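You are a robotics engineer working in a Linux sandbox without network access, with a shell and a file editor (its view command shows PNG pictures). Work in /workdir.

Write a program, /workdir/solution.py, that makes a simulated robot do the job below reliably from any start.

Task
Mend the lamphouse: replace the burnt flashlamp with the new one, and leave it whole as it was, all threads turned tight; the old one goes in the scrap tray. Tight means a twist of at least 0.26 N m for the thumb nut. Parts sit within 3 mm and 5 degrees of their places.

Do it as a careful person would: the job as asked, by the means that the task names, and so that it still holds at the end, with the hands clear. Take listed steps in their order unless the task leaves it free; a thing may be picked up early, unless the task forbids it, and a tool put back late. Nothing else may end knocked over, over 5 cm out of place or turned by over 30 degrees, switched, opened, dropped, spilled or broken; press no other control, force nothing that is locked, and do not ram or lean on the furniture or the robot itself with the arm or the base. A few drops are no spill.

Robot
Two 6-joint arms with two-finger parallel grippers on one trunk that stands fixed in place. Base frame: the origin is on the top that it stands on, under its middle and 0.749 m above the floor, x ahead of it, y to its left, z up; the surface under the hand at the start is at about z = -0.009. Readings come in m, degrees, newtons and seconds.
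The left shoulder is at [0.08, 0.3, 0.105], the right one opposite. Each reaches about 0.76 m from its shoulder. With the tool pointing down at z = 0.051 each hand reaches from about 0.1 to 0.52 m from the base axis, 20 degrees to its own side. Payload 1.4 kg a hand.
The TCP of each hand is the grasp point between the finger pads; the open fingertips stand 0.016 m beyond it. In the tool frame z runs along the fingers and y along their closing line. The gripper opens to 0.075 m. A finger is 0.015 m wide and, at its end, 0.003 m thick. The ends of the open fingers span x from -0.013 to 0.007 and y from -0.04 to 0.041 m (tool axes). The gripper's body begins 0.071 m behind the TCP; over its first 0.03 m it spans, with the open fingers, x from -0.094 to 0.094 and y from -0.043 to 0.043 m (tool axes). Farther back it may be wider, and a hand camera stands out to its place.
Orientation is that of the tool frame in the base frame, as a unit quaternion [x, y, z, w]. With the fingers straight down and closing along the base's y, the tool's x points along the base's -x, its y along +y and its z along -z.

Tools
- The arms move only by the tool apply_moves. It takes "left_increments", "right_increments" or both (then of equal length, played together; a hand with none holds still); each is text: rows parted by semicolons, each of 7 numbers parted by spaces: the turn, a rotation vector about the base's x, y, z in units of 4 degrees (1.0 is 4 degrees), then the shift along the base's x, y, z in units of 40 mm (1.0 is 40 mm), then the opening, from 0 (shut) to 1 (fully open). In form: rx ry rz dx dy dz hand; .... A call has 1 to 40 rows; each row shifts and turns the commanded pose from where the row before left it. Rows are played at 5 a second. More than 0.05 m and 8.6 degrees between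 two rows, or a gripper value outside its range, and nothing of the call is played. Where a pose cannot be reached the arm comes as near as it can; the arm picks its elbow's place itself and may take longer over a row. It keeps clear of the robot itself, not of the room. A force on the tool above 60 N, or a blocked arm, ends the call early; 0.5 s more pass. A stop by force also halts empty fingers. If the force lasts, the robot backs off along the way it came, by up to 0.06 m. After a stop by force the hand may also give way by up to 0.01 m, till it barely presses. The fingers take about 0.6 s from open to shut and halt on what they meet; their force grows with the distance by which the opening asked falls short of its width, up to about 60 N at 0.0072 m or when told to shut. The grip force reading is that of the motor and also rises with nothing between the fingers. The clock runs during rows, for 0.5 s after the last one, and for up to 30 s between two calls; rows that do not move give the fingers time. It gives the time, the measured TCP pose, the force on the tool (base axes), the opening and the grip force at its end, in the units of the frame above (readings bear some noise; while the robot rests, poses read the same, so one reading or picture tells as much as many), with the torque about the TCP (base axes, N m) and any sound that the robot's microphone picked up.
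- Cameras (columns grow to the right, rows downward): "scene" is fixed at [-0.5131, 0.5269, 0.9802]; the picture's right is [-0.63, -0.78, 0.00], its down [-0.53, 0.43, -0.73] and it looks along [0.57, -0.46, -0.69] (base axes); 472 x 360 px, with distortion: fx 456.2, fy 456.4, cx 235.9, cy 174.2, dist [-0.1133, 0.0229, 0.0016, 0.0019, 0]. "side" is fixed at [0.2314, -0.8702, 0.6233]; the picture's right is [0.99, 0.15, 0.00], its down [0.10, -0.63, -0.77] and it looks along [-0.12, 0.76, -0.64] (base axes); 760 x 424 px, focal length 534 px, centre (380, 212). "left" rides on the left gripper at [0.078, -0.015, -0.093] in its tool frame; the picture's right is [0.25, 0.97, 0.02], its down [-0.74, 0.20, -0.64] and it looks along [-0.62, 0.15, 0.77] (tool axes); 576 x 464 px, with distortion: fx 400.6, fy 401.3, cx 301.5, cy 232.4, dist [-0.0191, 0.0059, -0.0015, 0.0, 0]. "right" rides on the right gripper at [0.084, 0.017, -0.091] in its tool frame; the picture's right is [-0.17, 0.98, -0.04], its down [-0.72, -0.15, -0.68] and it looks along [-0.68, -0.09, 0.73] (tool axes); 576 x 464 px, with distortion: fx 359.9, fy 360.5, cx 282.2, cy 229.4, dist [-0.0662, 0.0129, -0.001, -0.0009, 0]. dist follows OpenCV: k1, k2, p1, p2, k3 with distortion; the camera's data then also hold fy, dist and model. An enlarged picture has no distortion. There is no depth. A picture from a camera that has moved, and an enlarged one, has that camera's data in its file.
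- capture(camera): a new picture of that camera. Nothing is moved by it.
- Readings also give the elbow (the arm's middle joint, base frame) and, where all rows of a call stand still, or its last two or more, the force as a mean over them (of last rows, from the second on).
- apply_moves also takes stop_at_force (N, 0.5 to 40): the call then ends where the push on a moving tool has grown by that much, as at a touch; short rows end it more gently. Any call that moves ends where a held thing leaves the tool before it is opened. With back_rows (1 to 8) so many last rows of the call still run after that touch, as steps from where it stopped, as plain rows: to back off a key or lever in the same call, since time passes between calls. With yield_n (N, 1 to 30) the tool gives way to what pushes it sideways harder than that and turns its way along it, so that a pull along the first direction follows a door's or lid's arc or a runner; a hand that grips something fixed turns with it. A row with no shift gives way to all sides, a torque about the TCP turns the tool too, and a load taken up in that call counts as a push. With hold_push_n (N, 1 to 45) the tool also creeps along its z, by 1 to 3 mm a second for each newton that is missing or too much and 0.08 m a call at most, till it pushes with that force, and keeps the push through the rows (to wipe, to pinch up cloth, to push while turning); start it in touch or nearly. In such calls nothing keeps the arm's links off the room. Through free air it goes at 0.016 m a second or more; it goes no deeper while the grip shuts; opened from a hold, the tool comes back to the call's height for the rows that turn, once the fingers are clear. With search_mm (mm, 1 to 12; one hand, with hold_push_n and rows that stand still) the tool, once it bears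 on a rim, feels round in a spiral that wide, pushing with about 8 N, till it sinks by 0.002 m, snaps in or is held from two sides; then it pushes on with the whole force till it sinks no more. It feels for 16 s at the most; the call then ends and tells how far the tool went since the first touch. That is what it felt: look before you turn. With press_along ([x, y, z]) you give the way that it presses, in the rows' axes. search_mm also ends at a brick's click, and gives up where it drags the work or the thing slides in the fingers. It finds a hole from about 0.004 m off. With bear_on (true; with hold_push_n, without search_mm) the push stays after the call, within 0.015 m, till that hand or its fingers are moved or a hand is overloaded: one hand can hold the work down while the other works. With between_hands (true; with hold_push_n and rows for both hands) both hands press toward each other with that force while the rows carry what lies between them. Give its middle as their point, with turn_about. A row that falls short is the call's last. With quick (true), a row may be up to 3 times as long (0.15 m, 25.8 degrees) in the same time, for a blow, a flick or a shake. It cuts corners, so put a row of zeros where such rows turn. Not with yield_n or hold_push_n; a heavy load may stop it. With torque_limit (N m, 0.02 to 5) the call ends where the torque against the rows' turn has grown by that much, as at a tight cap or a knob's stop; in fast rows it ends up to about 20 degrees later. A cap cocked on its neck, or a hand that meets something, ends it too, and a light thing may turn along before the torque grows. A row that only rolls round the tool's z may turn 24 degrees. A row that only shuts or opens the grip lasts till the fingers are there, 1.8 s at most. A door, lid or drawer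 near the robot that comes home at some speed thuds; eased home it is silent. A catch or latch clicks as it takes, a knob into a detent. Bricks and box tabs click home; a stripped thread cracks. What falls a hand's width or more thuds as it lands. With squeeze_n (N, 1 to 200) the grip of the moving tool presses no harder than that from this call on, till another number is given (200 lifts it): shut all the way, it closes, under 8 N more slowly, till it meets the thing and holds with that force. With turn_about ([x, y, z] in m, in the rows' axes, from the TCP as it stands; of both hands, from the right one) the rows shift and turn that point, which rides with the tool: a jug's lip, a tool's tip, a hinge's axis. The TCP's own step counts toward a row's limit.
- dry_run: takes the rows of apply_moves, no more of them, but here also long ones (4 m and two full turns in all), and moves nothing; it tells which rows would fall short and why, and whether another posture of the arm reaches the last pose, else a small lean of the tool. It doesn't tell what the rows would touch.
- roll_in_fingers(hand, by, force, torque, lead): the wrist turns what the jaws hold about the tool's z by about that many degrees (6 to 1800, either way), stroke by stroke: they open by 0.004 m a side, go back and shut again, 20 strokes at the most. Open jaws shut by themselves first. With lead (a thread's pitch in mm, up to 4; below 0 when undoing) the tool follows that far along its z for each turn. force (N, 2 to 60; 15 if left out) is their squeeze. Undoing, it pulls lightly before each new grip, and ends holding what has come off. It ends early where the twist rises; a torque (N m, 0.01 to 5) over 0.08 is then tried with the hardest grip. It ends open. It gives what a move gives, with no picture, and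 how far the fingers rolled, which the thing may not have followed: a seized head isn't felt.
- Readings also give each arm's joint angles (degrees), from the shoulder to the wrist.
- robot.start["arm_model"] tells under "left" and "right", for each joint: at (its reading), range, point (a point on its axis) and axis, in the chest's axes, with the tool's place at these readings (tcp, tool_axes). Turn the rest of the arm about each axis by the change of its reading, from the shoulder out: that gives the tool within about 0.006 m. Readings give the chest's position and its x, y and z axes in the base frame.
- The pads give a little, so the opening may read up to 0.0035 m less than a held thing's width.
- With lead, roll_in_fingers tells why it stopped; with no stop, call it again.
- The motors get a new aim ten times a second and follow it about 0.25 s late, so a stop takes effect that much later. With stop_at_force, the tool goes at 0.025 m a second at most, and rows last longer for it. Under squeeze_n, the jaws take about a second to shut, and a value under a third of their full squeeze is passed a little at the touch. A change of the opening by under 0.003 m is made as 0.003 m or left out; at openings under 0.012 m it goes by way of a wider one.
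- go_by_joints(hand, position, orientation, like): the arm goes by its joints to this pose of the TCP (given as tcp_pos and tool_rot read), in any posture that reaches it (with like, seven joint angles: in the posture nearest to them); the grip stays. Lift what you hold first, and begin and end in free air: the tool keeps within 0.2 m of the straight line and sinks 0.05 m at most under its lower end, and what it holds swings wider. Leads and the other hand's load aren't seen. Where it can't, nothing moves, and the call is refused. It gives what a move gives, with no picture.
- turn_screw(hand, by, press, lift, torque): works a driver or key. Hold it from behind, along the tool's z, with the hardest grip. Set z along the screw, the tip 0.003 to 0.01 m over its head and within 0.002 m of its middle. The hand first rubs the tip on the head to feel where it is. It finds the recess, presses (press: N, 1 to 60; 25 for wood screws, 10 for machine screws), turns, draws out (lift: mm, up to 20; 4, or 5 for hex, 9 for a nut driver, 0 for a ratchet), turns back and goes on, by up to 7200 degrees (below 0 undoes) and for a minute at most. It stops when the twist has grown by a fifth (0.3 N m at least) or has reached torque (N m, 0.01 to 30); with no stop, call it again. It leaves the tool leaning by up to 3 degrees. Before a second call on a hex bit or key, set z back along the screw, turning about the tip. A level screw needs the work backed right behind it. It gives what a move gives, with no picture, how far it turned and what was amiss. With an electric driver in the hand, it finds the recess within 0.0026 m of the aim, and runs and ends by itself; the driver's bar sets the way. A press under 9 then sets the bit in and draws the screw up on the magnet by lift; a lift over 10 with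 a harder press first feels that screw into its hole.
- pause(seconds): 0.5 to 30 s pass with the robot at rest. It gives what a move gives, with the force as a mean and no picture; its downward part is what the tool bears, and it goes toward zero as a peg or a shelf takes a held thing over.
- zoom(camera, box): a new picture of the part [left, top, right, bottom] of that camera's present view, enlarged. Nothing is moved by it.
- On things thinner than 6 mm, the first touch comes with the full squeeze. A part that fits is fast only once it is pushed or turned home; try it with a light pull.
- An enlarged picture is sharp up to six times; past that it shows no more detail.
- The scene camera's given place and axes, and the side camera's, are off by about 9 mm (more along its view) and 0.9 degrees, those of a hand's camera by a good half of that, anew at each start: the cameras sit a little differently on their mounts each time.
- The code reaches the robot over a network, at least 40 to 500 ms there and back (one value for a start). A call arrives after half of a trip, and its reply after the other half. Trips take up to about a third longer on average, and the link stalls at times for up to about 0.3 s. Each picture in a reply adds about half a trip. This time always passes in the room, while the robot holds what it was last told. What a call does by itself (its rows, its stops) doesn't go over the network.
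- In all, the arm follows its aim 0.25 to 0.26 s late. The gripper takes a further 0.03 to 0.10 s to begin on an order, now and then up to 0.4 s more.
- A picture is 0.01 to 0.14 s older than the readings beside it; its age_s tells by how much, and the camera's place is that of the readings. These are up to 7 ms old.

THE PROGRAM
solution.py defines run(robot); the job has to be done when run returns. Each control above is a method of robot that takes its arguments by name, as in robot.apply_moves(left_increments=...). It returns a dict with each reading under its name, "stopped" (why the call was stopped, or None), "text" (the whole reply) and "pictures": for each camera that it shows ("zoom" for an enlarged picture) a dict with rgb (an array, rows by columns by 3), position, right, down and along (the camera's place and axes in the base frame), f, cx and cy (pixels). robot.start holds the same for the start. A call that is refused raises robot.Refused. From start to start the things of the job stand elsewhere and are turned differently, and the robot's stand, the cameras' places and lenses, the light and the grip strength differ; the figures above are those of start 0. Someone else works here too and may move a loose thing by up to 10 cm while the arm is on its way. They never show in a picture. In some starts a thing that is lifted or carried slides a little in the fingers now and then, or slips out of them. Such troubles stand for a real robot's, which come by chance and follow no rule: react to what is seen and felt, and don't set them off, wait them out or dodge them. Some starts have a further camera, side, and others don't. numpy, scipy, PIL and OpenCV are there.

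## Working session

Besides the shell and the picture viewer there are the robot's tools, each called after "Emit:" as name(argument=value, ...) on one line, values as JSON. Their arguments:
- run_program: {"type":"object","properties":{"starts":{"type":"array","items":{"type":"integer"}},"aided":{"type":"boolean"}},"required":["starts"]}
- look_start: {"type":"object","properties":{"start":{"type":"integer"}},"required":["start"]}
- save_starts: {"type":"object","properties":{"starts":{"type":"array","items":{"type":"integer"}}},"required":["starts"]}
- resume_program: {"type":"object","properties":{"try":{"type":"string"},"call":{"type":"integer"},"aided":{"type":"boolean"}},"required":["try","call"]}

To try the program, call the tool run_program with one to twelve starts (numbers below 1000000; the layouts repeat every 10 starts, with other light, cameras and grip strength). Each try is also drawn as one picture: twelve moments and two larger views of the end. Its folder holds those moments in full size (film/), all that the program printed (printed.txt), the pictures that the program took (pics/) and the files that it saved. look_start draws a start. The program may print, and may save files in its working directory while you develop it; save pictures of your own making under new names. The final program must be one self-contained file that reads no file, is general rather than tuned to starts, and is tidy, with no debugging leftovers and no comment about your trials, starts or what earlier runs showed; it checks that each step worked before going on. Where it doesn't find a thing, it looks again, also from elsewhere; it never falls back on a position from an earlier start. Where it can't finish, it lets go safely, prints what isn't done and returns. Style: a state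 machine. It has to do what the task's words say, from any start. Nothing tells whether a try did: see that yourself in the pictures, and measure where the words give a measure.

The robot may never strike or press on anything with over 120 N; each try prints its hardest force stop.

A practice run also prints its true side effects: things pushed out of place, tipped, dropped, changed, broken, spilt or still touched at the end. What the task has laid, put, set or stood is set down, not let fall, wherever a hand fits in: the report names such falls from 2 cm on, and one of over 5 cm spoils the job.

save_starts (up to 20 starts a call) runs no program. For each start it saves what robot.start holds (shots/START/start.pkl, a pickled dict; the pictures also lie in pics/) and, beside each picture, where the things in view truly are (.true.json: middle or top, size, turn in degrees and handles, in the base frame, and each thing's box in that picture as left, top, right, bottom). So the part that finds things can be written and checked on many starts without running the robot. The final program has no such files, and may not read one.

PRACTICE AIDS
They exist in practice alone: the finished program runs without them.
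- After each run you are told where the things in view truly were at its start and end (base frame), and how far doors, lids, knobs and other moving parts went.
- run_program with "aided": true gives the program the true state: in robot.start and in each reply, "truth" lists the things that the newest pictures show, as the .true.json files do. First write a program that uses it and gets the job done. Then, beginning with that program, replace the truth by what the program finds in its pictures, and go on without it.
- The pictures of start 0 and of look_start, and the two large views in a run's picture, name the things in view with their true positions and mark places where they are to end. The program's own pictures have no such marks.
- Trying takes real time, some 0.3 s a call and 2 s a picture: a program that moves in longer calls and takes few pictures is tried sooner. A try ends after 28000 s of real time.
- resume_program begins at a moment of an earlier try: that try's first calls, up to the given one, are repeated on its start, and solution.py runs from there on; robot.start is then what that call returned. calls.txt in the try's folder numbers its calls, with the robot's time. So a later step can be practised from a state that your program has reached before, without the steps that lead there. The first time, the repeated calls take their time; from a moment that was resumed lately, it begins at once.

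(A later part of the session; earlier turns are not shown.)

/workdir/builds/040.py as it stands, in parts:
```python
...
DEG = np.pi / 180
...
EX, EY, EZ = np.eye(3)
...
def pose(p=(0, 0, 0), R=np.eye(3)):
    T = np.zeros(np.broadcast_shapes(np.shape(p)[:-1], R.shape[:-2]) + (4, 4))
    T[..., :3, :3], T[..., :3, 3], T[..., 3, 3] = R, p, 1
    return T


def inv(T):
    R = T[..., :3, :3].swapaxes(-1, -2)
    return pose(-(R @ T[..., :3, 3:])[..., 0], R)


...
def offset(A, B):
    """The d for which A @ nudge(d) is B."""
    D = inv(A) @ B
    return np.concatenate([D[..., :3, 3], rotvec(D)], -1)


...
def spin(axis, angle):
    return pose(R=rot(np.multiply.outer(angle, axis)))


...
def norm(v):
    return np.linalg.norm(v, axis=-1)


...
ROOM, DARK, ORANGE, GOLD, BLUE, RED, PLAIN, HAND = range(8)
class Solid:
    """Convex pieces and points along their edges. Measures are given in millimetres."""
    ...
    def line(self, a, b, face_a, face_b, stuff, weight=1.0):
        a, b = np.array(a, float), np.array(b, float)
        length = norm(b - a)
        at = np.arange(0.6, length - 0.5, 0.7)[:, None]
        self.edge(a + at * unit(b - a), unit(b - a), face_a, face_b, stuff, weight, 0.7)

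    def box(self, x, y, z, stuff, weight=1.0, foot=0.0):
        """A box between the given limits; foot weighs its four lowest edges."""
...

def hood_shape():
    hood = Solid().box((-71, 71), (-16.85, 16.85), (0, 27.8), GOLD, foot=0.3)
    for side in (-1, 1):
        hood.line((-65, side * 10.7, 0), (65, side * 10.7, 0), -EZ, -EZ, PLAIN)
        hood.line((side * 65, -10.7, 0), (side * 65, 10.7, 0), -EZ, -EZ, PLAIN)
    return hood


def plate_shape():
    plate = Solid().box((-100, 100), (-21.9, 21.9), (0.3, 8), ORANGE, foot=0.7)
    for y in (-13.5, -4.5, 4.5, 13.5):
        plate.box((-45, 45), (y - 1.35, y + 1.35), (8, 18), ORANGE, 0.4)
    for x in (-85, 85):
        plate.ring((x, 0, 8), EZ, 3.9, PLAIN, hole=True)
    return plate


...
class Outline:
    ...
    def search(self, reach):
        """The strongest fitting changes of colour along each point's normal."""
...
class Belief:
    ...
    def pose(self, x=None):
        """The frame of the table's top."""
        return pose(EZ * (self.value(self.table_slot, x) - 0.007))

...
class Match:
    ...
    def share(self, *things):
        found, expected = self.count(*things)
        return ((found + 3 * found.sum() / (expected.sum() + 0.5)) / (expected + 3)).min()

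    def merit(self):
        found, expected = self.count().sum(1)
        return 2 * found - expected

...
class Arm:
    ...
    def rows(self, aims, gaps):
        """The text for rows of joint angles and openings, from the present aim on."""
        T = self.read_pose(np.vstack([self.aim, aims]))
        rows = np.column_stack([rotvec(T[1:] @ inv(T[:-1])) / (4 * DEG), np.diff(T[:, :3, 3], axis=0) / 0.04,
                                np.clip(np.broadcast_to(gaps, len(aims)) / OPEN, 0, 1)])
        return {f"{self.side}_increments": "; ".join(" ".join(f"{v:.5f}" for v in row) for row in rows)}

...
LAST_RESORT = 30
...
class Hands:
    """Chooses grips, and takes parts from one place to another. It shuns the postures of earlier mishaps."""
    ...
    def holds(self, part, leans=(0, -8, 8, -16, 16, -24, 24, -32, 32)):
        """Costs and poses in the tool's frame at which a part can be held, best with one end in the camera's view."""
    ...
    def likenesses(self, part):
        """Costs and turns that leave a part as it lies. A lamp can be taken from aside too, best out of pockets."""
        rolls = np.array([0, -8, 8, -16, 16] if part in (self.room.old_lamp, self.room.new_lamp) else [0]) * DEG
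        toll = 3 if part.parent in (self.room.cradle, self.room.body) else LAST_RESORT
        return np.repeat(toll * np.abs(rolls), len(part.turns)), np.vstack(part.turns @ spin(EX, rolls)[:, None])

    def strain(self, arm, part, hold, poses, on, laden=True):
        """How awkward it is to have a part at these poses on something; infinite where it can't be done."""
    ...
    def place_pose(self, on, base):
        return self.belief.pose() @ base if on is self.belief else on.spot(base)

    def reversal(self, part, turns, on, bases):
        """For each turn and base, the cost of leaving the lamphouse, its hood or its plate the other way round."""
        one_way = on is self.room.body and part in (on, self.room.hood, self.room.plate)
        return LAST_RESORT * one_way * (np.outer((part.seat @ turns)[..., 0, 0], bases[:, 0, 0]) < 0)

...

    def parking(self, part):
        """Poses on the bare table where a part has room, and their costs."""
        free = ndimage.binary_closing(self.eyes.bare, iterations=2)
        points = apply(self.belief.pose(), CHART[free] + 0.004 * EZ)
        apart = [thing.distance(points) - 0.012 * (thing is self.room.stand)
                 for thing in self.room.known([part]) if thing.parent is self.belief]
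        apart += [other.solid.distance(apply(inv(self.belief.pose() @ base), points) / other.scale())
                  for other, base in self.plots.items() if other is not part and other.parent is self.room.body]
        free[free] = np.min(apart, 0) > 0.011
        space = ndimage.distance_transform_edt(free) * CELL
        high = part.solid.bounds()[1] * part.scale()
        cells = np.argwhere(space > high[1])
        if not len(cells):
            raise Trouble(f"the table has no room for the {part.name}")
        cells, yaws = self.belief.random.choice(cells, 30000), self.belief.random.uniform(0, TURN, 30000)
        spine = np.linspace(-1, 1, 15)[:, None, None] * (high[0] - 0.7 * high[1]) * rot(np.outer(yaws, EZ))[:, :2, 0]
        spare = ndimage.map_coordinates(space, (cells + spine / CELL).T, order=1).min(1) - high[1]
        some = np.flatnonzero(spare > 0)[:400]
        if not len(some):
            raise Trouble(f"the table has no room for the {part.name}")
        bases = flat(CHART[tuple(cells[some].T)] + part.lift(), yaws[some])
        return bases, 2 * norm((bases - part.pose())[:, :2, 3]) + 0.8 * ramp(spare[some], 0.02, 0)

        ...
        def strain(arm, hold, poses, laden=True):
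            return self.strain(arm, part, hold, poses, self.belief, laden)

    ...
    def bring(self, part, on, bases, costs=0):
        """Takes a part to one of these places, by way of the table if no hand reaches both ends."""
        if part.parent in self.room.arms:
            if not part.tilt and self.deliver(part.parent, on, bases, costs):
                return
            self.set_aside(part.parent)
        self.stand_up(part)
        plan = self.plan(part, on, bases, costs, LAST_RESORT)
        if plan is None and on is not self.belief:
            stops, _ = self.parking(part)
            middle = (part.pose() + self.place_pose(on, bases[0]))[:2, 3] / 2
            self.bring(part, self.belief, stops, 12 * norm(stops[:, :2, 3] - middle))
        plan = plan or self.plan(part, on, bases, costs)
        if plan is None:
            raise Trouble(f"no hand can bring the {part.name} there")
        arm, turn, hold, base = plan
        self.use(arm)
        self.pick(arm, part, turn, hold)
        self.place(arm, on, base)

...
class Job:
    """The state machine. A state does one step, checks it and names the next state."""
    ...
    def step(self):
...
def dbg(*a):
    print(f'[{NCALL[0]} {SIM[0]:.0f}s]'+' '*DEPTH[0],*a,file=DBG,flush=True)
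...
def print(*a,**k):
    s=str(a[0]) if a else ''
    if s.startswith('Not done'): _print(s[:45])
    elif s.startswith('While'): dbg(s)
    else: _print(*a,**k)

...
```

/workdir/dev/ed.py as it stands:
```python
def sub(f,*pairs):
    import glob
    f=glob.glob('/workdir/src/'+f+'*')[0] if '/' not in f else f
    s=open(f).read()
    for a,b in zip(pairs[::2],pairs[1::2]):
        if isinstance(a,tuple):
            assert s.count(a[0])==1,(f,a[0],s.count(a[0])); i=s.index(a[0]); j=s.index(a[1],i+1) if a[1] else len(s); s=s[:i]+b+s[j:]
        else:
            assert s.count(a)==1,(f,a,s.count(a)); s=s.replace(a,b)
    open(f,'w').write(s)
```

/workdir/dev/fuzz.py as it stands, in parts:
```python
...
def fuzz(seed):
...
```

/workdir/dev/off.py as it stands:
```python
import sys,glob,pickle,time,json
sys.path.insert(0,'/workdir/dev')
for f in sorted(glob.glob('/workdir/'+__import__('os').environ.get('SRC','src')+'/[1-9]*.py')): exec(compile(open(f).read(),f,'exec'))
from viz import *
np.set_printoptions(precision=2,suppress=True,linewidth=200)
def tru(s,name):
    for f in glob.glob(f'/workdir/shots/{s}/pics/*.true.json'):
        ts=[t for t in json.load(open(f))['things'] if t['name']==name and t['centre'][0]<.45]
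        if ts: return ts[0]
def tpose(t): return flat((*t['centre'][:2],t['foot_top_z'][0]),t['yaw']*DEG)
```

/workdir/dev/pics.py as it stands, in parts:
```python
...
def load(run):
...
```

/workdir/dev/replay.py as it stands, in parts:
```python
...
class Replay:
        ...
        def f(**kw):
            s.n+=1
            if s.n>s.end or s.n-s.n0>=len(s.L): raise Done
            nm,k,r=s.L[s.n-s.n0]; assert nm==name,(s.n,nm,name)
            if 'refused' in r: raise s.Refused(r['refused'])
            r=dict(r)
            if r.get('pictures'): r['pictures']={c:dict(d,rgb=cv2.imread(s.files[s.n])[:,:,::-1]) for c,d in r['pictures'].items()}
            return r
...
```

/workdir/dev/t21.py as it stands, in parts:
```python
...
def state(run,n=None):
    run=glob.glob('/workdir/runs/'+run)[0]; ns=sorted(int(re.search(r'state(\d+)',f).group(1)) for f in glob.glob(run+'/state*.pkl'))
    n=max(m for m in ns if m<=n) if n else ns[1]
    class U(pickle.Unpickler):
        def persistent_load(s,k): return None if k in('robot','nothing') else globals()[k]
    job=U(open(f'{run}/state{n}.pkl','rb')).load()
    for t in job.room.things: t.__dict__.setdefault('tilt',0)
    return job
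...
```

View /workdir/view/m.png

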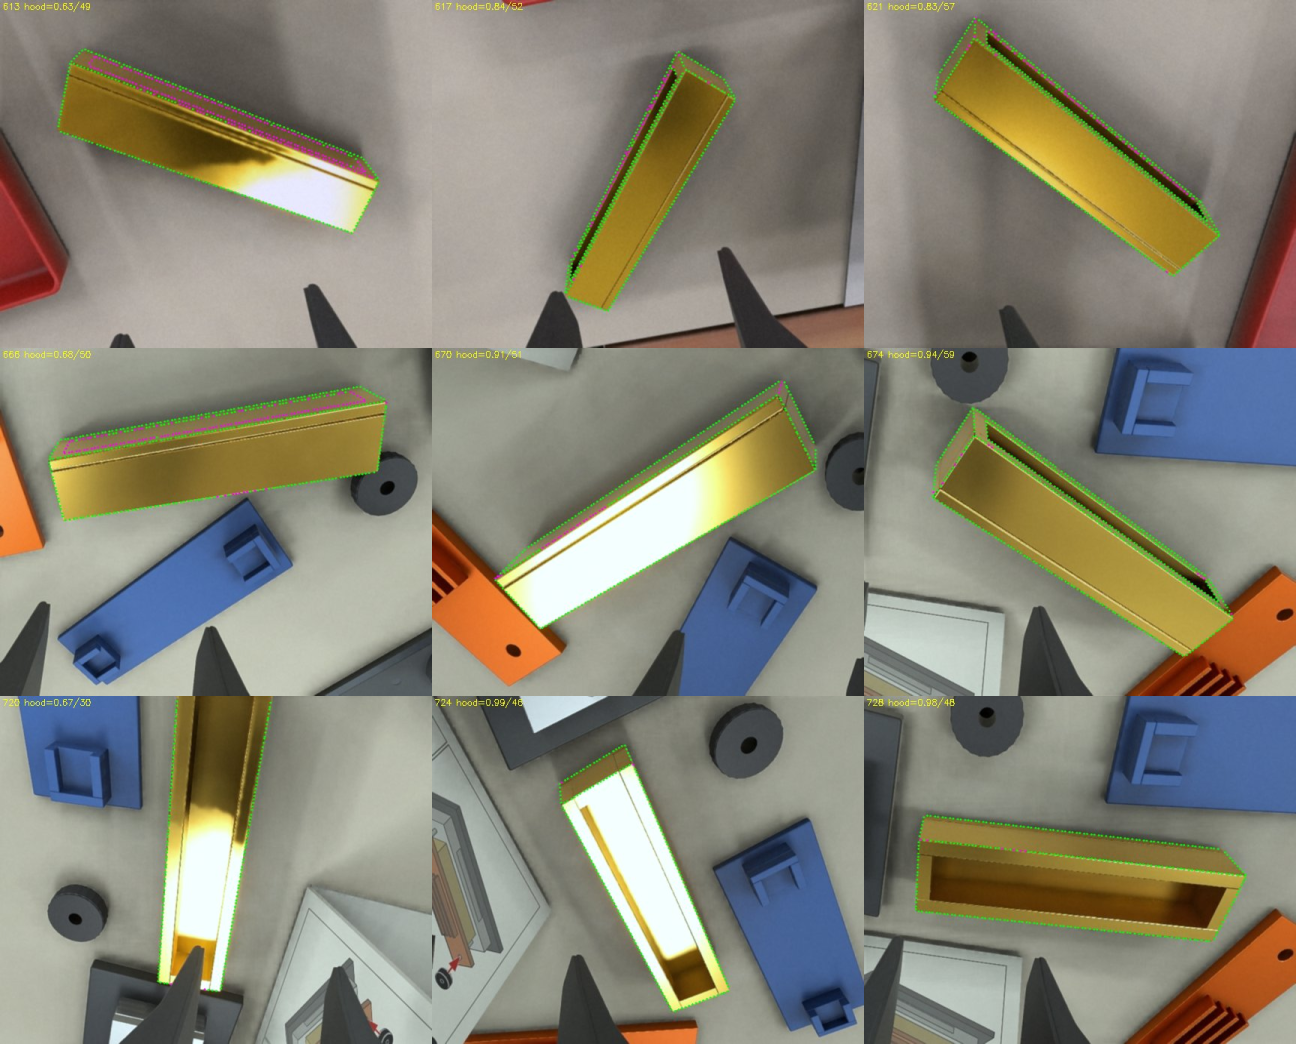

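```bash
cd /workdir
sed -n 1,155p src/30_vision.py; cat dev/t22.py | cut -c1-220; ls cases; cat dev/replay.py | head -30 | cut -c1-200
```

```text
# ----------------------------------------------------------------------------- pictures

def looks_like(rgb, stuff):
    """From 0 to 1, how well colours suit a stuff."""
    r, g, b = np.moveaxis(rgb + 2.0, -1, 0)
    if stuff == ORANGE:
        return ramp(b / r, 0.55, 0.35) * ramp(g / r, 0.75, 0.6) * ramp((g - b) / r, 0.05, 0.13)
    if stuff == GOLD:
        return ramp(b / r, 0.68, 0.48) * ramp(g / r, 0.52, 0.64)
    if stuff == BLUE:
        return ramp(r / b, 0.78, 0.58)
    if stuff == RED:
        return ramp(g / r, 0.68, 0.52) * ramp(b / r, 0.75, 0.6) * ramp((g - b) / r, 0.19, 0.11)
    if stuff in (DARK, HAND):
        most, least = np.maximum(np.maximum(r, g), b), np.minimum(np.minimum(r, g), b)
        return ramp(most, 170, 120) * ramp((least + 8) / (most + 8), 0.42, 0.62)
    return np.ones_like(r)


class Picture:
    """A picture with its lens, and the place that the robot gives for its camera."""

    def __init__(self, data, gain=None):
        rgb = np.asarray(data["rgb"], np.float32)
        if gain is None:
            level = np.percentile(rgb, 75, axis=(0, 1))
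            gain = 170 / np.clip(level, 0.94 * level.mean(), 1.06 * level.mean())
        self.gain = np.float32(gain)
        self.rgb = cv2.GaussianBlur(rgb * self.gain, (0, 0), 0.7)
        self.size = np.array(self.rgb.shape[1::-1])
        self.focal = np.array([data["f"], data.get("fy", data["f"])], float)
        self.centre = np.array([data["cx"], data["cy"]], float) - 0.5
        self.dist = np.array(data.get("dist", np.zeros(5)), float)
        axes = np.array([data["right"], data["down"], data["along"]], float).T
        self.given = pose(data["position"], Rotation.from_matrix(axes).as_matrix())

    def project(self, points):
        """Pixels of points in the camera's frame."""
        points = np.asarray(points, float)
        x, y = np.moveaxis(np.clip(points[..., :2] / np.maximum(points[..., 2:], 1e-4), -1.6, 1.6), -1, 0)
        k1, k2, p1, p2, k3 = self.dist
        rr = x * x + y * y
        grow = 1 + rr * (k1 + rr * (k2 + rr * k3))
        bent = np.stack([x * grow + 2 * p1 * x * y + p2 * (rr + 2 * x * x),
                         y * grow + p1 * (rr + 2 * y * y) + 2 * p2 * x * y], -1)
        return bent * self.focal + self.centre

    def rays(self, pixels):
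        """Unit rays in the camera's frame."""
        plain = (np.reshape(pixels, (-1, 1, 2)) - self.centre) / self.focal
        straight = cv2.undistortPoints(plain, np.eye(3), self.dist)[:, 0]
        return unit(np.column_stack([straight, np.ones(len(straight))]))

    def shows(self, pixels, margin=3):
        return ((pixels > margin) & (pixels < self.size - 1 - margin)).all(-1)

    def colours(self, pixels):
        return cv2.remap(self.rgb, pixels.astype(np.float32), None, cv2.INTER_LINEAR,
                         borderMode=cv2.BORDER_REPLICATE)


def first_hit(placed, rays):
    """Depth and stuff along rays, among pairs of a solid and its map into the camera's frame."""
    nearest, met = np.full(len(rays), np.inf), np.full(len(rays), ROOM)
    for solid, T in placed:
        back = np.linalg.inv(T)
        depth, stuff = solid.hit(back[:3, 3], rays @ back[:3, :3].T)
        met = np.where(depth < nearest, stuff, met)
        nearest = np.minimum(depth, nearest)
    return nearest, met


class Outline:
    """The edge points of one solid that should show in a picture, and the picture's edges near them."""

    STEP = 5.0
    CHOICES = 5

    def __init__(self, picture, solid, T, placed):
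        eye = np.linalg.inv(T)[:3, 3]
        rows = solid.edges_from(eye)
        to_eye = unit(eye - rows[:, :3])
        facing = np.stack([(to_eye * rows[:, 6:9]).sum(1), (to_eye * rows[:, 9:12]).sum(1)], 1)
        points = apply(T, rows[:, :3])
        pixels = picture.project(points)
        run = picture.project(points + rows[:, 3:6] @ T[:3, :3].T * rows[:, 14:15]) - pixels
        keep = (facing.max(1) > 0) & (points[:, 2] > 0.02) & picture.shows(pixels)
        way = np.cumsum(norm(run) * keep) // self.STEP
        keep &= np.diff(way, prepend=0) > 0
        rows, points, pixels, run, facing = rows[keep], points[keep], pixels[keep], run[keep], facing[keep]
        self.count = len(rows)
        if not self.count:
            return
        normal = unit(run[:, ::-1] * (1, -1))
        outward = picture.project(points + (rows[:, 6:9] + rows[:, 9:12]) @ T[:3, :3].T * 1e-4) - pixels
        normal *= np.where((normal * outward).sum(1) < 0, -1, 1)[:, None]
        depth, behind = first_hit(placed, picture.rays(pixels + normal))
        distance = norm(points)
        stuff = rows[:, 12].astype(int)
        keep = depth > distance * (1 - 2.5 / picture.focal[0]) - 0.5 * MM
        keep &= ~(np.isin(stuff, (DARK, HAND)) & (behind == HAND))
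        behind = np.where(facing.min(1) > 0, stuff, behind)
        keep &= (stuff != RED) | (behind != RED)
        self.count = int(keep.sum())
        if not self.count:
            return
        self.picture, self.local, self.points = picture, rows[keep, :3], points[keep]
        self.pixels, self.normal, self.stuff, self.edge = pixels[keep], normal[keep], stuff[keep], rows[keep, 15]
        self.behind, self.lengthwise = behind[keep], np.abs(rows[keep, 3]) > 0.7
        _, edge, members = np.unique(self.edge, return_inverse=True, return_counts=True)
        self.weight = rows[keep, 13] * np.where(self.behind == self.stuff, 0.4, 1.0) / (1 + members[edge] / 15)
        self.stuff[(facing[keep].max(1) < 0.35) & np.isin(self.stuff, (GOLD, ORANGE, BLUE, RED))] = PLAIN
        self.blur = np.hypot(0.7, 0.15 * MM * picture.focal[0] / np.median(distance))

    def search(self, reach):
        """The strongest fitting changes of colour along each point's normal."""
        reach = int(np.ceil(reach))
        steps = np.arange(-reach - 3, reach + 4)[None, :, None]
        line = self.pixels[:, None] + steps * self.normal[:, None]
        tangent = self.normal[:, None, ::-1] * (1, -1)
        rgb = np.mean([self.picture.colours(line + k * tangent) for k in (-2, -1, 0, 1, 2)], 0)
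        slope = norm(rgb[:, 3:-1] - rgb[:, 1:-3])
        inner, outer = rgb[:, :-4], rgb[:, 4:]
        strength = slope / (slope + 4 + 0.04 * (inner + outer).mean(2))
        for stuff in np.unique(self.stuff):
            own = self.stuff == stuff
            glare = (stuff == GOLD) * ramp((inner[own] / self.picture.gain)[..., :2].min(-1), 205, 235)
            strength[own] *= 0.05 + 0.95 * np.maximum(looks_like(inner[own], stuff), glare)
        for stuff in (ORANGE, BLUE, DARK):
            beyond = self.behind == stuff
            strength[beyond] *= 0.3 + 0.7 * looks_like(outer[beyond], stuff)
        for stuff in (ORANGE, BLUE, GOLD, RED):
            ends = (self.stuff == stuff) & (self.behind != stuff)
            strength[ends] *= 1 - 0.7 * looks_like(outer[ends], stuff)
        dark = np.isin(self.stuff, (DARK, HAND)) & (self.behind == ROOM)
        strength[dark] *= np.where(outer[dark].sum(2) > inner[dark].sum(2), 1, 0.15)
        before, here, after = slope[:, :-2], slope[:, 1:-1], slope[:, 2:]
        strength = strength[:, 1:-1] * ((here > before) & (here >= after)) * ramp(here, 2, 6)
        place = np.arange(-reach, reach + 1) + 0.5 * (after - before) / np.maximum(2 * here - before - after, 1e-6)
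        best = np.argsort(-strength, 1)[:, :self.CHOICES]
        self.strength = np.take_along_axis(strength, best, 1)
        self.place = np.clip(np.take_along_axis(place, best, 1), -reach - 1, reach + 1)

    def slopes(self, changes):
        """How the points move along their normals with each change (3 x 4 x n) of the solid's map."""
        lens = np.stack([((self.picture.project(self.points + 1e-5 * axis) - self.pixels) * self.normal).sum(1)
                         for axis in np.eye(3)], 1) / 1e-5
        local = np.column_stack([self.local, np.ones(self.count)])
        return (lens[:, :, None] * local[:, None]).reshape(-1, 12) @ changes.reshape(12, -1)

    def support(self):
        """From 0 to 1 for each point, whether an edge lies where it is expected."""
        self.search(3 * self.blur)
        return ramp((self.strength * np.exp(-0.5 * (self.place / self.blur) ** 2)).max(1), 0.1, 0.3)

from off import *
import io,os
LAB={40:{186:90,306:90,397:180,559:180,607:180},41:{197:41,374:90,446:0,608:90,658:0},42:{251:90,348:180},43:{233:180,329:90,413:90,539:90,583:90,632:0},45:{234:180,345:41,436:0,556:90},
46:{194:180,299:180,370:0,499:0,717:90,767:0},47:{215:180,341:0,466:90,591:180,1211:180},48:{223:180,335:180,428:0,535:0,592:0},49:{269:90},61:{447:90,534:90,684:0,892:41}}
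if not os.path.exists('/workdir/cases/all.pkl'):
    import zlib; A=[]
    for s,d in LAB.items():
        got=pickle.load(open(f'/workdir/cases/025_start{s}.pkl','rb'))
        for i in range(0,len(got),3):
            if got[i+2][0] in d: A.append((s,got[i+2][0],d[got[i+2][0]],[(n,zlib.compress(b,1),dd,f) for n,b,dd,f in got[i:i+3]]))
        os.remove(f'/workdir/cases/025_start{s}.pkl')
    pickle.dump(A,open('/workdir/cases/all.pkl','wb'))
import zlib
A=pickle.load(open('/workdir/cases/all.pkl','rb'))
class U(pickle.Unpickler):
    def persistent_load(s,k): return None if k in('robot','nothing') else globals()[k]
def case(e):
    n,b,d,f=e; eyes,thing,place,cam=U(io.BytesIO(zlib.decompress(b))).load()
    v=View.__new__(View); v.room=eyes.room; v.camera=cam; v.picture=Picture(dict(d,rgb=cv2.imread(f)[:,:,::-1]),cam.lens.gain)
    thing.solid=hood_shape() if 'hood' in thing.name else nut_shape()
    return eyes,thing,place,v
if __name__=='__main__':
    ims=[]
    for s,n,lab,es in A:
        if len(sys.argv)>2 and f'{s}:{n}' not in sys.argv[2:]: continue
        sh=[];me=[]
        for e in es:
            eyes,thing,place,v=case(e)
            if sys.argv[1] not in thing.name: break
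            ms=list(eyes.try_rests(v,thing,place)); sh.append([m.share() for m in ms]); me.append([m.merit() for m in ms])
            ti=np.abs(np.round(thing.rests[:,1]/DEG)); k=max(np.flatnonzero(ti==lab),key=lambda k:ms[k].merit())
            if len(sys.argv)>2: ims.append(draw(v.picture,ms[k].lines,576/v.picture.size[0],label=f'{s}:{e[0]} {ms[k].share():.2f}'))
        else:
            sh=np.mean(sh,0); me=np.mean(me,0); ok=ti==lab
            print(s,n,'true',lab,'share %.2f vs %.2f (%d)'%(sh[ok].max(),sh[~ok].max(),ti[~ok][sh[~ok].argmax()]),'merit %.1f vs %.1f (%d)'%(me[ok].max(),me[~ok].max(),ti[~ok][me[~ok].argmax()]),me if len(me)<5 else '')
    if ims: sheet(ims,3,'/workdir/view/m.png')
all.pkl
lean.pkl
# python3 dev/replay.py run ncols call... : replays the run's own build offline, draws the last fit of each call
import os; os.environ['DBG']='/tmp/dbg.txt'
from pics import *
from viz import *
class Done(BaseException): pass
class Replay:
    class Refused(Exception): pass
    def __init__(s,L,files,n0,n,last): s.L,s.files,s.n0,s.n,s.end=L,files,n0,n,last; s.start=L[n-n0][2]
    def __getattr__(s,name):
        if name.startswith('__'): raise AttributeError(name)
        def f(**kw):
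            s.n+=1
            if s.n>s.end or s.n-s.n0>=len(s.L): raise Done
            nm,k,r=s.L[s.n-s.n0]; assert nm==name,(s.n,nm,name)
            if 'refused' in r: raise s.Refused(r['refused'])
            r=dict(r)
            if r.get('pictures'): r['pictures']={c:dict(d,rgb=cv2.imread(s.files[s.n])[:,:,::-1]) for c,d in r['pictures'].items()}
            return r
        return f
def replay(run,first,last,overlay=None,new=False):
    run,L,files,n0=load(run); G={'__name__':'solution'}
    src=''.join(open(f).read() for f in sorted(glob.glob('/workdir/src/*.py'))+['/workdir/dev/hooks.py']) if new else open('/workdir/builds/%s.py'%os.path.basename(run)[:3]).read()
    exec(compile(src,'build','exec'),G)
    st=max(n for n in (int(re.search(r'state(\d+)',f).group(1)) for f in glob.glob(run+'/state*.pkl')) if n<first)
    rb=G['Rec'](Replay(L,files,n0,st,last)); G['NCALL'][0]=st; job=G['load_state'](rb,open(f'{run}/state{st}.pkl','rb').read())
    if overlay: G['OVERLAY'][0]=lambda p,m,tag: overlay(G['NCALL'][0],p,m,tag)
    try: job.run()
    except Done: pass
    return G,job
if __name__=='__main__':
```

```bash
cd /workdir/dev; cat > t36.py <<'EOF'
# replays a run; at every close view in lying() of the hood, scores the rests with other hood models
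from replay import *
import copy
def go(run):
    run,L,files,n0=load(run); G={'__name__':'solution'}
    exec(compile(open('/workdir/builds/%s.py'%os.path.basename(run)[:3]).read(),'build','exec'),G); globals().update({k:G[k] for k in('Solid','GOLD','PLAIN','EZ','EY','EX','DEG')})
    def shape(foot,seam,z=21.9):
        h=Solid().box((-71,71),(-16.85,16.85),(0,27.8),GOLD,foot=foot)
        for s in(-1,1):
            h.line((-65,s*10.7,0),(65,s*10.7,0),-EZ,-EZ,PLAIN); h.line((s*65,-10.7,0),(s*65,10.7,0),-EZ,-EZ,PLAIN)
            h.line((-71,s*16.85,z),(71,s*16.85,z),s*EY,s*EY,PLAIN,seam)
        return h
    shapes=[shape(.3,0),shape(1,0),shape(1,1),shape(1,2)]; E=G['Eyes']; tr=E.try_rests; ly=E.lying; acc=[]
    def try_rests(s,view,thing,place):
        if acc and 'hood' in thing.name:
            B=s.belief; keep=(B.x,B.P,copy.deepcopy(B.random),thing.solid); row=[]
            for sh in shapes:
                thing.solid=sh; ms=list(tr(s,view,thing,place)); row.append([[m.merit() for m in ms],[m.share() for m in ms]])
            acc.append(row); B.x,B.P,B.random,thing.solid=keep
        return tr(s,view,thing,place)
    def lying(s,arm,part,place):
        acc[:]=[0]; r=ly(s,arm,part,place)
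        if len(acc)>1:
            a=np.array(acc[1:]); me=a[:,:,0].sum(0); sh=np.median(a[:,:,1],0); names=['0','90','-90','180']
            print(run[-3:],G['NCALL'][0],'%4d'%round(part.tilt/DEG),'|',' | '.join('%3s by %3.0f %.2f'%(names[m.argmax()],m.max()-np.sort(m)[-2],h[m.argmax()]) for m,h in zip(me,sh)),flush=True)
        acc.clear(); return r
    E.try_rests=try_rests; E.lying=lying
    first=min(int(m) for m in re.findall(r'^\[(\d+) .*(?:tip_back|seek|find reflector)',open(run+'/dbg.txt').read(),re.M))
    last=max(int(m) for m in re.findall(r'^\[(\d+) .*study . reflector',open(run+'/dbg.txt').read(),re.M))
    st=max(n for n in (int(re.search(r'state(\d+)',f).group(1)) for f in glob.glob(run+'/state*.pkl')) if n<=first)
    rb=G['Rec'](Replay(L,files,n0,st,last)); G['NCALL'][0]=st; job=G['load_state'](rb,open(f'{run}/state{st}.pkl','rb').read()); G['JOB'][0]=job
    os.chdir('/tmp')
    try: job.run()
    except Done: pass
    except AssertionError as e: print('diverged',e)
for r in sys.argv[1:]: go(r)
EOF
(timeout 560 python3 t36.py 040_start110 040_start111 040_start114 040_start117 > /tmp/a.txt 2>&1 &); timeout 560 python3 t36.py 040_start115 040_start116 040_start112 040_start113 > /tmp/b.txt 2>&1; sleep 10; cat /tmp/a.txt /tmp/b.txt | cut -c1-200
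```

```text
110 487  -90 | -90 by  23 0.85 | -90 by  10 0.86 | -90 by  23 0.81 | -90 by  34 0.78
110 538  180 | 180 by  24 0.89 | 180 by  39 0.84 | 180 by  47 0.84 | 180 by  56 0.85
110 596   90 |  90 by  34 0.88 |  90 by  35 0.89 |  90 by  35 0.83 |  90 by  56 0.83
110 651    0 |   0 by  60 0.89 |   0 by  42 0.93 |   0 by  48 0.92 |   0 by  58 0.93
111 517  -90 | -90 by  19 0.87 | -90 by  21 0.82 | -90 by  30 0.75 | -90 by  50 0.71
111 569  180 | 180 by  11 0.98 | 180 by  35 0.98 | 180 by  45 0.93 | 180 by  57 0.89
diverged (604, 'apply_moves', 'dry_run')
114 468  -90 | -90 by   8 0.90 | -90 by  31 0.94 | -90 by  42 0.91 | -90 by  85 0.88
114 521  -90 | -90 by   9 0.87 | -90 by   8 0.91 | -90 by  22 0.89 | -90 by  35 0.89
114 574  -90 | -90 by  16 0.89 | -90 by  10 0.89 | -90 by  18 0.86 | -90 by  39 0.88
114 621  180 | 180 by  21 0.95 | 180 by  41 0.95 | 180 by  52 0.92 | 180 by  61 0.89
diverged (654, 'dry_run', 'apply_moves')
117 510    0 |   0 by  62 0.90 |   0 by  43 0.94 |   0 by  60 0.91 |   0 by  80 0.89
115 502  -90 | -90 by  10 0.90 | -90 by   6 0.91 | -90 by  17 0.83 | -90 by  32 0.85
115 567  180 | 180 by  19 0.95 | 180 by  44 0.95 | 180 by  55 0.95 | 180 by  69 0.94
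115 621  -90 | -90 by   5 0.84 |  90 by  59 0.89 |  90 by  68 0.83 |  90 by  85 0.80
115 687  180 | 180 by  18 0.96 | 180 by  42 0.97 | 180 by  51 0.96 | 180 by  58 0.92
115 740   90 |  90 by  30 0.96 |  90 by  34 0.95 |  90 by  41 0.89 |  90 by  57 0.88
115 791    0 |   0 by  71 0.91 |   0 by  42 0.93 |   0 by  60 0.94 |   0 by  79 0.95
116 482  -90 | -90 by  15 0.77 | -90 by  19 0.80 | -90 by  36 0.84 | -90 by  44 0.74
116 532  -90 | -90 by  19 0.73 | -90 by  63 0.96 | -90 by  67 0.94 | -90 by  73 0.90
116 578  -90 | -90 by  46 0.91 | -90 by  33 0.92 | -90 by  52 0.92 | -90 by  69 0.91
116 623  180 | 180 by  13 0.98 | 180 by  42 0.97 | 180 by  63 0.96 | 180 by  81 0.94
116 674  -90 | -90 by   3 0.72 |  90 by  22 0.92 |  90 by  89 0.90 |  90 by 110 0.90
116 728    0 |   0 by  16 0.98 | 180 by  35 0.93 | 180 by  41 0.93 | 180 by  48 0.92
```

```bash
cd /workdir/dev; pkill -f t36.py; cat > t37.py <<'EOF'
# replays a run; repeats every fit that includes the hood with another hood model
from replay import *
import copy
def go(run):
    run,L,files,n0=load(run); G={'__name__':'solution'}
    exec(compile(open('/workdir/builds/%s.py'%os.path.basename(run)[:3]).read(),'build','exec'),G); globals().update({k:G[k] for k in('Solid','GOLD','PLAIN','EZ','EY','EX','DEG','offset','inv','norm')})
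    def shape(foot,seam,z=21.9):
        h=Solid().box((-71,71),(-16.85,16.85),(0,27.8),GOLD,foot=foot)
        for s in(-1,1):
            h.line((-65,s*10.7,0),(65,s*10.7,0),-EZ,-EZ,PLAIN); h.line((s*65,-10.7,0),(s*65,10.7,0),-EZ,-EZ,PLAIN)
            h.line((-71,s*16.85,z),(71,s*16.85,z),s*EY,s*EY,PLAIN,seam)
        return h
    shapes=[shape(1,0),shape(1,.7)]; B=G['Belief']; m0=G['_match']; rows={}
    def match(s,picture,camera,things,screens,within):
        r=copy.deepcopy(s.random); m=m0(s,picture,camera,things,screens,within); job=G['JOB'][0]; hood=job.room.hood
        if hood in things and m.x is not None and m.share()>.55 and not hood.tilt and within>.03:
            keep=(s.random,hood.solid); row=[m.share(),m.share(hood)]
            for sh in shapes:
                s.random=copy.deepcopy(r); hood.solid=sh; n=m0(s,picture,camera,things,screens,within)
                d=offset(inv(camera.pose(m.x))@hood.pose(m.x),inv(camera.pose(n.x))@hood.pose(n.x))
                row+=[n.share(),n.share(hood),norm(d[:3])*1e3]
            s.random,hood.solid=keep; rows.setdefault(type(hood.parent).__name__+('+plate' if job.room.plate.parent is job.room.body else ''),[]).append(row)
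        return m
    B.match=match; sts=sorted(int(re.search(r'state(\d+)',f).group(1)) for f in glob.glob(run+'/state*.pkl')); os.chdir('/tmp')
    for st,last in ((sts[1],sts[1]+30),(sts[5],sts[7]),(sts[9],2000)):
        rb=G['Rec'](Replay(L,files,n0,st,last)); G['NCALL'][0]=st; job=G['load_state'](rb,open(f'{run}/state{st}.pkl','rb').read()); G['JOB'][0]=job
        try:
            while job.state<10 and job.failures<5: job.step()
        except Done: pass
        except AssertionError as e: pass
    for k,v in rows.items():
        v=np.array(v); f=lambda i:'%.2f/%.2f'%(v[:,i].mean(),v[:,i].min()); g=lambda i:'%.2f/%.1f'%(np.median(v[:,i]),v[:,i].max())
        print(run[-3:],'%-11s%3d'%(k,len(v)),'all',f(0),f(2),f(5),'hood',f(1),f(3),f(6),'mm',g(4),g(7),flush=True)
for r in sys.argv[1:]: go(r)
EOF
ls ../runs | grep 035 | tr '\n' ' '; (timeout 570 python3 t37.py 035_start118 035_start119 035_start121 > /tmp/a.txt 2>&1 &); timeout 560 python3 t37.py 035_start122 035_start123 035_start124 > /tmp/b.txt 2>&1; sleep 10; cat /tmp/a.txt /tmp/b.txt | cut -c1-200
```

```text
035_start107 035_start116 035_start117 035_start118 035_start119 035_start120 035_start123 035_start124 035_start125 035_start127 035_start131 035_start132 Traceback (most recent call last):
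  File "/workdir/dev/t37.py", line 34, in <module>
    for r in sys.argv[1:]: go(r)
                           ~~^^^
  File "/workdir/dev/t37.py", line 5, in go
    run,L,files,n0=load(run); G={'__name__':'solution'}
                   ~~~~^^^^^
  File "/workdir/dev/pics.py", line 5, in load
    run=glob.glob(f'/workdir/runs/{run}')[0]; L=pickle.load(open(run+'/log.pkl','rb'))
        ~~~~~~~~~~~~~~~~~~~~~~~~~~~~~~~~~^^^
IndexError: list index out of range
```

```bash
cd /workdir/dev; timeout 560 python3 t37.py 035_start107 035_start123 035_start124 035_start132 > /tmp/b.txt 2>&1; cat /tmp/a.txt /tmp/b.txt | grep "^[0-9]" | cut -c1-200
```

```text
118 Part+plate  12 all 0.86/0.77 0.85/0.75 0.85/0.75 hood 0.37/0.00 0.33/0.00 0.36/0.00 mm 0.04/0.2 0.05/0.2
118 Part         4 all 0.93/0.89 0.93/0.90 0.92/0.89 hood 0.90/0.88 0.88/0.85 0.87/0.85 mm 0.03/0.1 0.05/0.2
118 Arm          9 all 0.90/0.59 0.86/0.57 0.88/0.59 hood 0.90/0.59 0.86/0.57 0.88/0.59 mm 0.07/0.4 0.11/0.3
118 Belief       4 all 0.93/0.93 0.90/0.83 0.93/0.91 hood 0.93/0.93 0.90/0.83 0.93/0.91 mm 0.14/0.2 0.16/1.0
119 Part+plate  14 all 0.80/0.67 0.78/0.67 0.78/0.67 hood 0.14/0.00 0.11/0.00 0.11/0.00 mm 0.00/0.2 0.00/0.2
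119 Part         4 all 0.90/0.88 0.89/0.86 0.90/0.88 hood 0.89/0.85 0.89/0.87 0.89/0.87 mm 0.09/0.1 0.08/0.1
119 Arm          8 all 0.85/0.78 0.88/0.83 0.88/0.83 hood 0.85/0.78 0.88/0.83 0.88/0.83 mm 0.05/0.6 0.04/0.1
119 Belief       4 all 0.86/0.85 0.86/0.81 0.87/0.83 hood 0.86/0.85 0.86/0.81 0.87/0.83 mm 0.09/0.1 0.14/0.5
107 Part+plate  18 all 0.80/0.71 0.79/0.72 0.79/0.71 hood 0.62/0.00 0.62/0.00 0.62/0.00 mm 0.05/0.3 0.05/0.3
107 Part         4 all 0.89/0.81 0.90/0.86 0.90/0.86 hood 0.81/0.66 0.82/0.66 0.82/0.66 mm 0.02/1.0 0.02/1.0
107 Arm          8 all 0.90/0.85 0.90/0.85 0.90/0.85 hood 0.90/0.85 0.90/0.85 0.90/0.85 mm 0.01/0.0 0.01/0.0
107 Belief       8 all 0.76/0.72 0.77/0.71 0.77/0.71 hood 0.76/0.72 0.77/0.71 0.77/0.71 mm 0.15/0.3 0.15/0.3
123 Part+plate  26 all 0.74/0.68 0.73/0.66 0.73/0.66 hood 0.35/0.00 0.35/0.00 0.36/0.00 mm 0.10/0.4 0.10/0.4
123 Part         4 all 0.89/0.85 0.84/0.82 0.82/0.81 hood 0.76/0.75 0.63/0.61 0.62/0.61 mm 0.03/0.1 0.07/0.4
123 Arm          8 all 0.86/0.77 0.78/0.69 0.76/0.68 hood 0.86/0.77 0.78/0.69 0.76/0.68 mm 0.09/1.1 0.13/0.4
123 Belief       6 all 0.77/0.65 0.70/0.48 0.77/0.65 hood 0.77/0.65 0.70/0.48 0.77/0.65 mm 0.10/1.3 0.70/1.4
124 Part+plate  22 all 0.75/0.65 0.74/0.64 0.74/0.64 hood 0.42/0.00 0.41/0.00 0.43/0.00 mm 0.09/0.4 0.09/0.4
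124 Part         4 all 0.87/0.82 0.86/0.80 0.85/0.80 hood 0.80/0.74 0.80/0.74 0.79/0.74 mm 0.05/0.1 0.07/0.2
124 Arm          8 all 0.90/0.79 0.87/0.73 0.88/0.75 hood 0.90/0.79 0.87/0.73 0.88/0.75 mm 0.07/0.7 0.07/0.9
124 Belief       4 all 0.88/0.79 0.88/0.79 0.88/0.79 hood 0.88/0.79 0.88/0.79 0.88/0.79 mm 0.05/0.1 0.05/0.1
132 Part+plate  14 all 0.83/0.73 0.83/0.73 0.83/0.73 hood 0.48/0.00 0.49/0.00 0.49/0.00 mm 0.09/0.2 0.09/0.2
132 Part         4 all 0.91/0.88 0.91/0.88 0.91/0.88 hood 0.93/0.91 0.93/0.91 0.93/0.91 mm 0.00/0.0 0.00/0.0
132 Arm          8 all 0.87/0.76 0.89/0.73 0.89/0.73 hood 0.87/0.76 0.89/0.73 0.89/0.73 mm 0.07/0.3 0.07/0.3
132 Belief       4 all 0.92/0.86 0.94/0.87 0.94/0.87 hood 0.92/0.86 0.94/0.87 0.94/0.87 mm 0.00/0.0 0.00/0.0
```

```bash
cd /workdir/dev; python3 - <<'EOF'
s=open('t36.py').read()
s=s.replace("def shape(foot,seam,z=21.9):","def shape(foot,seam,w=1,z=21.9):").replace("-EZ,-EZ,PLAIN)","-EZ,-EZ,PLAIN,w)").replace("shapes=[shape(.3,0),shape(1,0),shape(1,1),shape(1,2)]","shapes=[shape(.3,1),shape(.3,1,2),shape(.6,1,1.5),shape(.6,1,2)]")
open('t36.py','w').write(s)
EOF
(timeout 560 python3 t36.py 040_start110 040_start111 040_start114 040_start117 > /tmp/a.txt 2>&1 &); timeout 560 python3 t36.py 040_start116 040_start115 > /tmp/b.txt 2>&1; sleep 10; cat /tmp/a.txt /tmp/b.txt | cut -c1-200; pkill -f t36.py
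```

```text
110 487  -90 | -90 by  34 0.78 | -90 by  44 0.81 | -90 by  33 0.80 | -90 by  38 0.81
110 538  180 | 180 by  32 0.89 | 180 by  71 0.90 | 180 by  57 0.87 | 180 by  79 0.88
110 596   90 |  90 by  35 0.81 |  90 by  69 0.83 |  90 by  48 0.83 |  90 by  64 0.83
110 651    0 |   0 by  70 0.91 |   0 by 108 0.91 |   0 by  81 0.92 |   0 by 102 0.92
111 517  -90 | -90 by  26 0.67 | -90 by  45 0.66 | -90 by  39 0.72 | -90 by  53 0.71
111 569  180 | 180 by  23 0.91 | 180 by  57 0.93 | 180 by  50 0.93 | 180 by  67 0.93
diverged (604, 'apply_moves', 'dry_run')
114 468  -90 | -90 by  56 0.88 | -90 by  87 0.88 | -90 by  67 0.90 | -90 by  92 0.90
114 521  -90 | -90 by  26 0.87 | -90 by  31 0.87 | -90 by  26 0.88 | -90 by  28 0.88
114 574  -90 | -90 by  32 0.83 | -90 by  46 0.83 | -90 by  36 0.85 | -90 by  44 0.86
114 621  180 | 180 by  30 0.91 | 180 by  72 0.91 | 180 by  60 0.92 | 180 by  83 0.92
diverged (654, 'dry_run', 'apply_moves')
117 510    0 |   0 by  79 0.88 |   0 by 121 0.88 |   0 by  92 0.90 |   0 by 113 0.90
116 482  -90 | -90 by  32 0.78 | -90 by  57 0.81 | -90 by  44 0.81 | -90 by  57 0.83
116 532  -90 | -90 by  25 0.63 | -90 by  45 0.65 | -90 by  85 0.93 | -90 by  87 0.93
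116 578  -90 | -90 by  54 0.90 | -90 by  97 0.90 | -90 by  63 0.91 | -90 by 119 0.90
116 623  180 | 180 by  32 0.96 | 180 by  76 0.97 | 180 by  65 0.96 | 180 by  87 0.96
116 674  -90 |  90 by  82 0.90 |  90 by  92 0.90 |  90 by 102 0.91 |  90 by 104 0.91
116 728    0 |   0 by  10 0.80 | 180 by  26 0.86 | 180 by  30 0.90 | 180 by  47 0.87
115 502  -90 | -90 by  24 0.85 | -90 by  33 0.85 | -90 by  27 0.86 | -90 by  29 0.86
115 567  180 | 180 by  31 0.95 | 180 by  73 0.94 | 180 by  63 0.96 | 180 by  85 0.96
115 621  -90 |  90 by  33 0.75 |  90 by  69 0.83 |  90 by  67 0.81 |  90 by  74 0.81
115 687  180 | 180 by  28 0.94 | 180 by  69 0.95 | 180 by  58 0.95 | 180 by  79 0.95
115 740   90 |  90 by  38 0.83 |  90 by  59 0.87 |  90 by  56 0.87 |  90 by  65 0.88
115 791    0 |   0 by  90 0.92 |   0 by 128 0.92 |   0 by  97 0.93 |   0 by 118 0.93
```

```bash
cd /workdir; cat > /tmp/e.py <<'EOF'
exec(open('/workdir/dev/ed.py').read())
sub('25',('def hood_shape():','def plate_shape'),'''def hood_shape():
    """Only the rim of its opening and the seams of its roof tell which way up it lies."""
    hood = Solid().box((-71, 71), (-16.85, 16.85), (0, 27.8), GOLD, foot=0.4)
    for side in (-1, 1):
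        hood.line((-65, side * 10.7, 0), (65, side * 10.7, 0), -EZ, -EZ, PLAIN, 2)
        hood.line((side * 65, -10.7, 0), (side * 65, 10.7, 0), -EZ, -EZ, PLAIN, 2)
        hood.line((-71, side * 16.85, 21.9), (71, side * 16.85, 21.9), side * EY, side * EY, PLAIN)
    return hood


''')
sub('80','''    def parking(self, part):
''','''    def onward(self, part, stops, on, bases):
        """For each turn of a part and each stop on the table, the cost of taking it on from there to a base."""
        turns, least = self.likenesses(part)[1], LAST_RESORT / 2
        for arm in self.room.arms:
            for cost, hold in zip(*self.holds(part, (0, -16, 16, -32, 32))):
                placing = cost + self.strain(arm, part, hold, self.place_pose(on, bases), on)
                for turn in part.turns if placing.min() < np.max(least) else ():
                    taking = self.strain(arm, part, hold, self.belief.pose() @ stops @ turn, self.belief, laden=False)
                    ending = (placing + self.reversal(part, turns @ turn, on, bases)).min(1, keepdims=True)
                    least = np.minimum(least, taking + ending)
        return least

    def parking(self, part):
''','''            self.bring(part, self.belief, stops, 12 * norm(stops[:, :2, 3] - middle))
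''','''            detour = 4 * norm(stops[:, :2, 3] - middle)
            self.bring(part, self.belief, stops, detour + self.onward(part, stops, on, bases))
''')
EOF
python3 /tmp/e.py; cd dev; cat > t38.py <<'EOF'
# handovers in the fuzz; with 'rev' the parked hood and plate are taken to lie the other way round
import fuzz as F
from fake import *
rev=sys.argv[1]=='rev'; ow=Hands.onward; LOGS=[]
def onward(s,part,*a):
    t=time.time(); r=ow(s,part,*a); LOGS.append('%s(%.1f,%.0fs)'%(part.name.split()[0],np.min(r),time.time()-t)); return r
Hands.onward=onward
lo=Job.lift_off
def lift_off(s,part):
    lo(s,part)
    if rev and part in(s.room.hood,s.room.plate): part.seat=part.seat@spin(EZ,np.pi)
Job.lift_off=lift_off
for seed in range(*map(int,sys.argv[2:])):
    LOGS.clear(); job=F.fuzz(seed); R=job.room
    print('     ',*LOGS,*['REVERSED '+p.name for p in(R.hood,R.plate) if p.seat[0,0]*p.base[0,0]<0],flush=True)
EOF
(timeout 570 python3 t38.py rev 0 10 > /tmp/a.txt 2>&1 &); timeout 560 python3 t38.py no 60 76 > /tmp/b.txt 2>&1; cat /tmp/a.txt | paste - - | cut -c1-230; echo; cat /tmp/b.txt | paste - - | cut -c1-230
```

```text
0 ok 36s low 1 harsh 6 slip 16 reflector hood->[ 492. -338.] | 	      reflector(0.3,1s)
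1 ok 26s low 8 harsh -1 slip 15 clamp plate->[128.  82.] | 	     
2 ok 35s low 2 harsh 6 slip 2 lamp cradle->[188. 251.] | 	      reflector(0.0,1s) clamp(0.9,0s)
3 ok 30s low 9 harsh -0 slip 15 reflector hood->[278. 212.] | 	      clamp(1.2,0s) REVERSED clamp plate
4 ok 35s low 10 harsh 2 slip 14 second thumb nut->[321. 513.] | 	      clamp(0.3,1s)
5 ok 44s low 11 harsh -1 slip 14 first thumb nut->[310. 444.] | 	      reflector(0.4,1s) clamp(0.0,0s)
6 ok 34s low 9 harsh 1 slip 15 clamp plate->[482. 450.] | 	      clamp(0.6,0s)
7 ok 34s low 8 harsh -1 slip 16 reflector hood->[ 365. -328.] | 	      reflector(0.5,0s) reflector(0.5,1s) clamp(0.6,1s)
8 ok 29s low 10 harsh 6 slip 14 lamp cradle->[252. 403.] | 	      reflector(0.0,0s)
9 ok 21s low 8 harsh -1 slip 99 first thumb nut->[311. 398.] | 	     

60 ok 37s low 10 harsh 7 slip 16 lamp cradle->[142. 189.] | 	     
61 ok 37s low 9 harsh 3 slip 2 lamp cradle->[174. 485.] | 	     
62 ok 27s low 5 harsh 7 slip 99 clamp plate->[358. 274.] | 	     
63 ok 34s low 7 harsh 5 slip 1 clamp plate->[449. 429.] | 	     
64 ok 28s low 9 harsh 6 slip 16 second thumb nut->[138. -13.] | 	     
65 ok 31s low 9 harsh 1 slip 16 reflector hood->[226. 472.] | 	     
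66 ok 27s low 7 harsh -0 slip 99 second thumb nut->[410. 538.] | 	     
67 ok 34s low 7 harsh 1 slip 16 scrap tray->[ 184. -288.] | 	     
68 ok 31s low 10 harsh 2 slip 15 scrap tray->[ 188. -302.] | 	     
69 ok 22s low 10 harsh 3 slip 99 clamp plate->[417. 475.] | 	     
70 ok 23s low 10 harsh 6 slip 99 scrap tray->[ 282. -450.] | 	     
71 ok 16s low 10 harsh 6 slip 99 lamp cradle->[259. 500.] | 	     
72 ok 19s low 8 harsh -1 slip 99 first thumb nut->[353. 235.] | 	      first(0.0,1s)
73 ok 26s low 6 harsh 6 slip 2 scrap tray->[ 186. -203.] | 	     
74 ok 23s low 9 harsh 4 slip 14 second thumb nut->[438. 378.] | 	     
75 ok 24s low 8 harsh 3 slip 2 clamp plate->[374. 436.] | 	     
```

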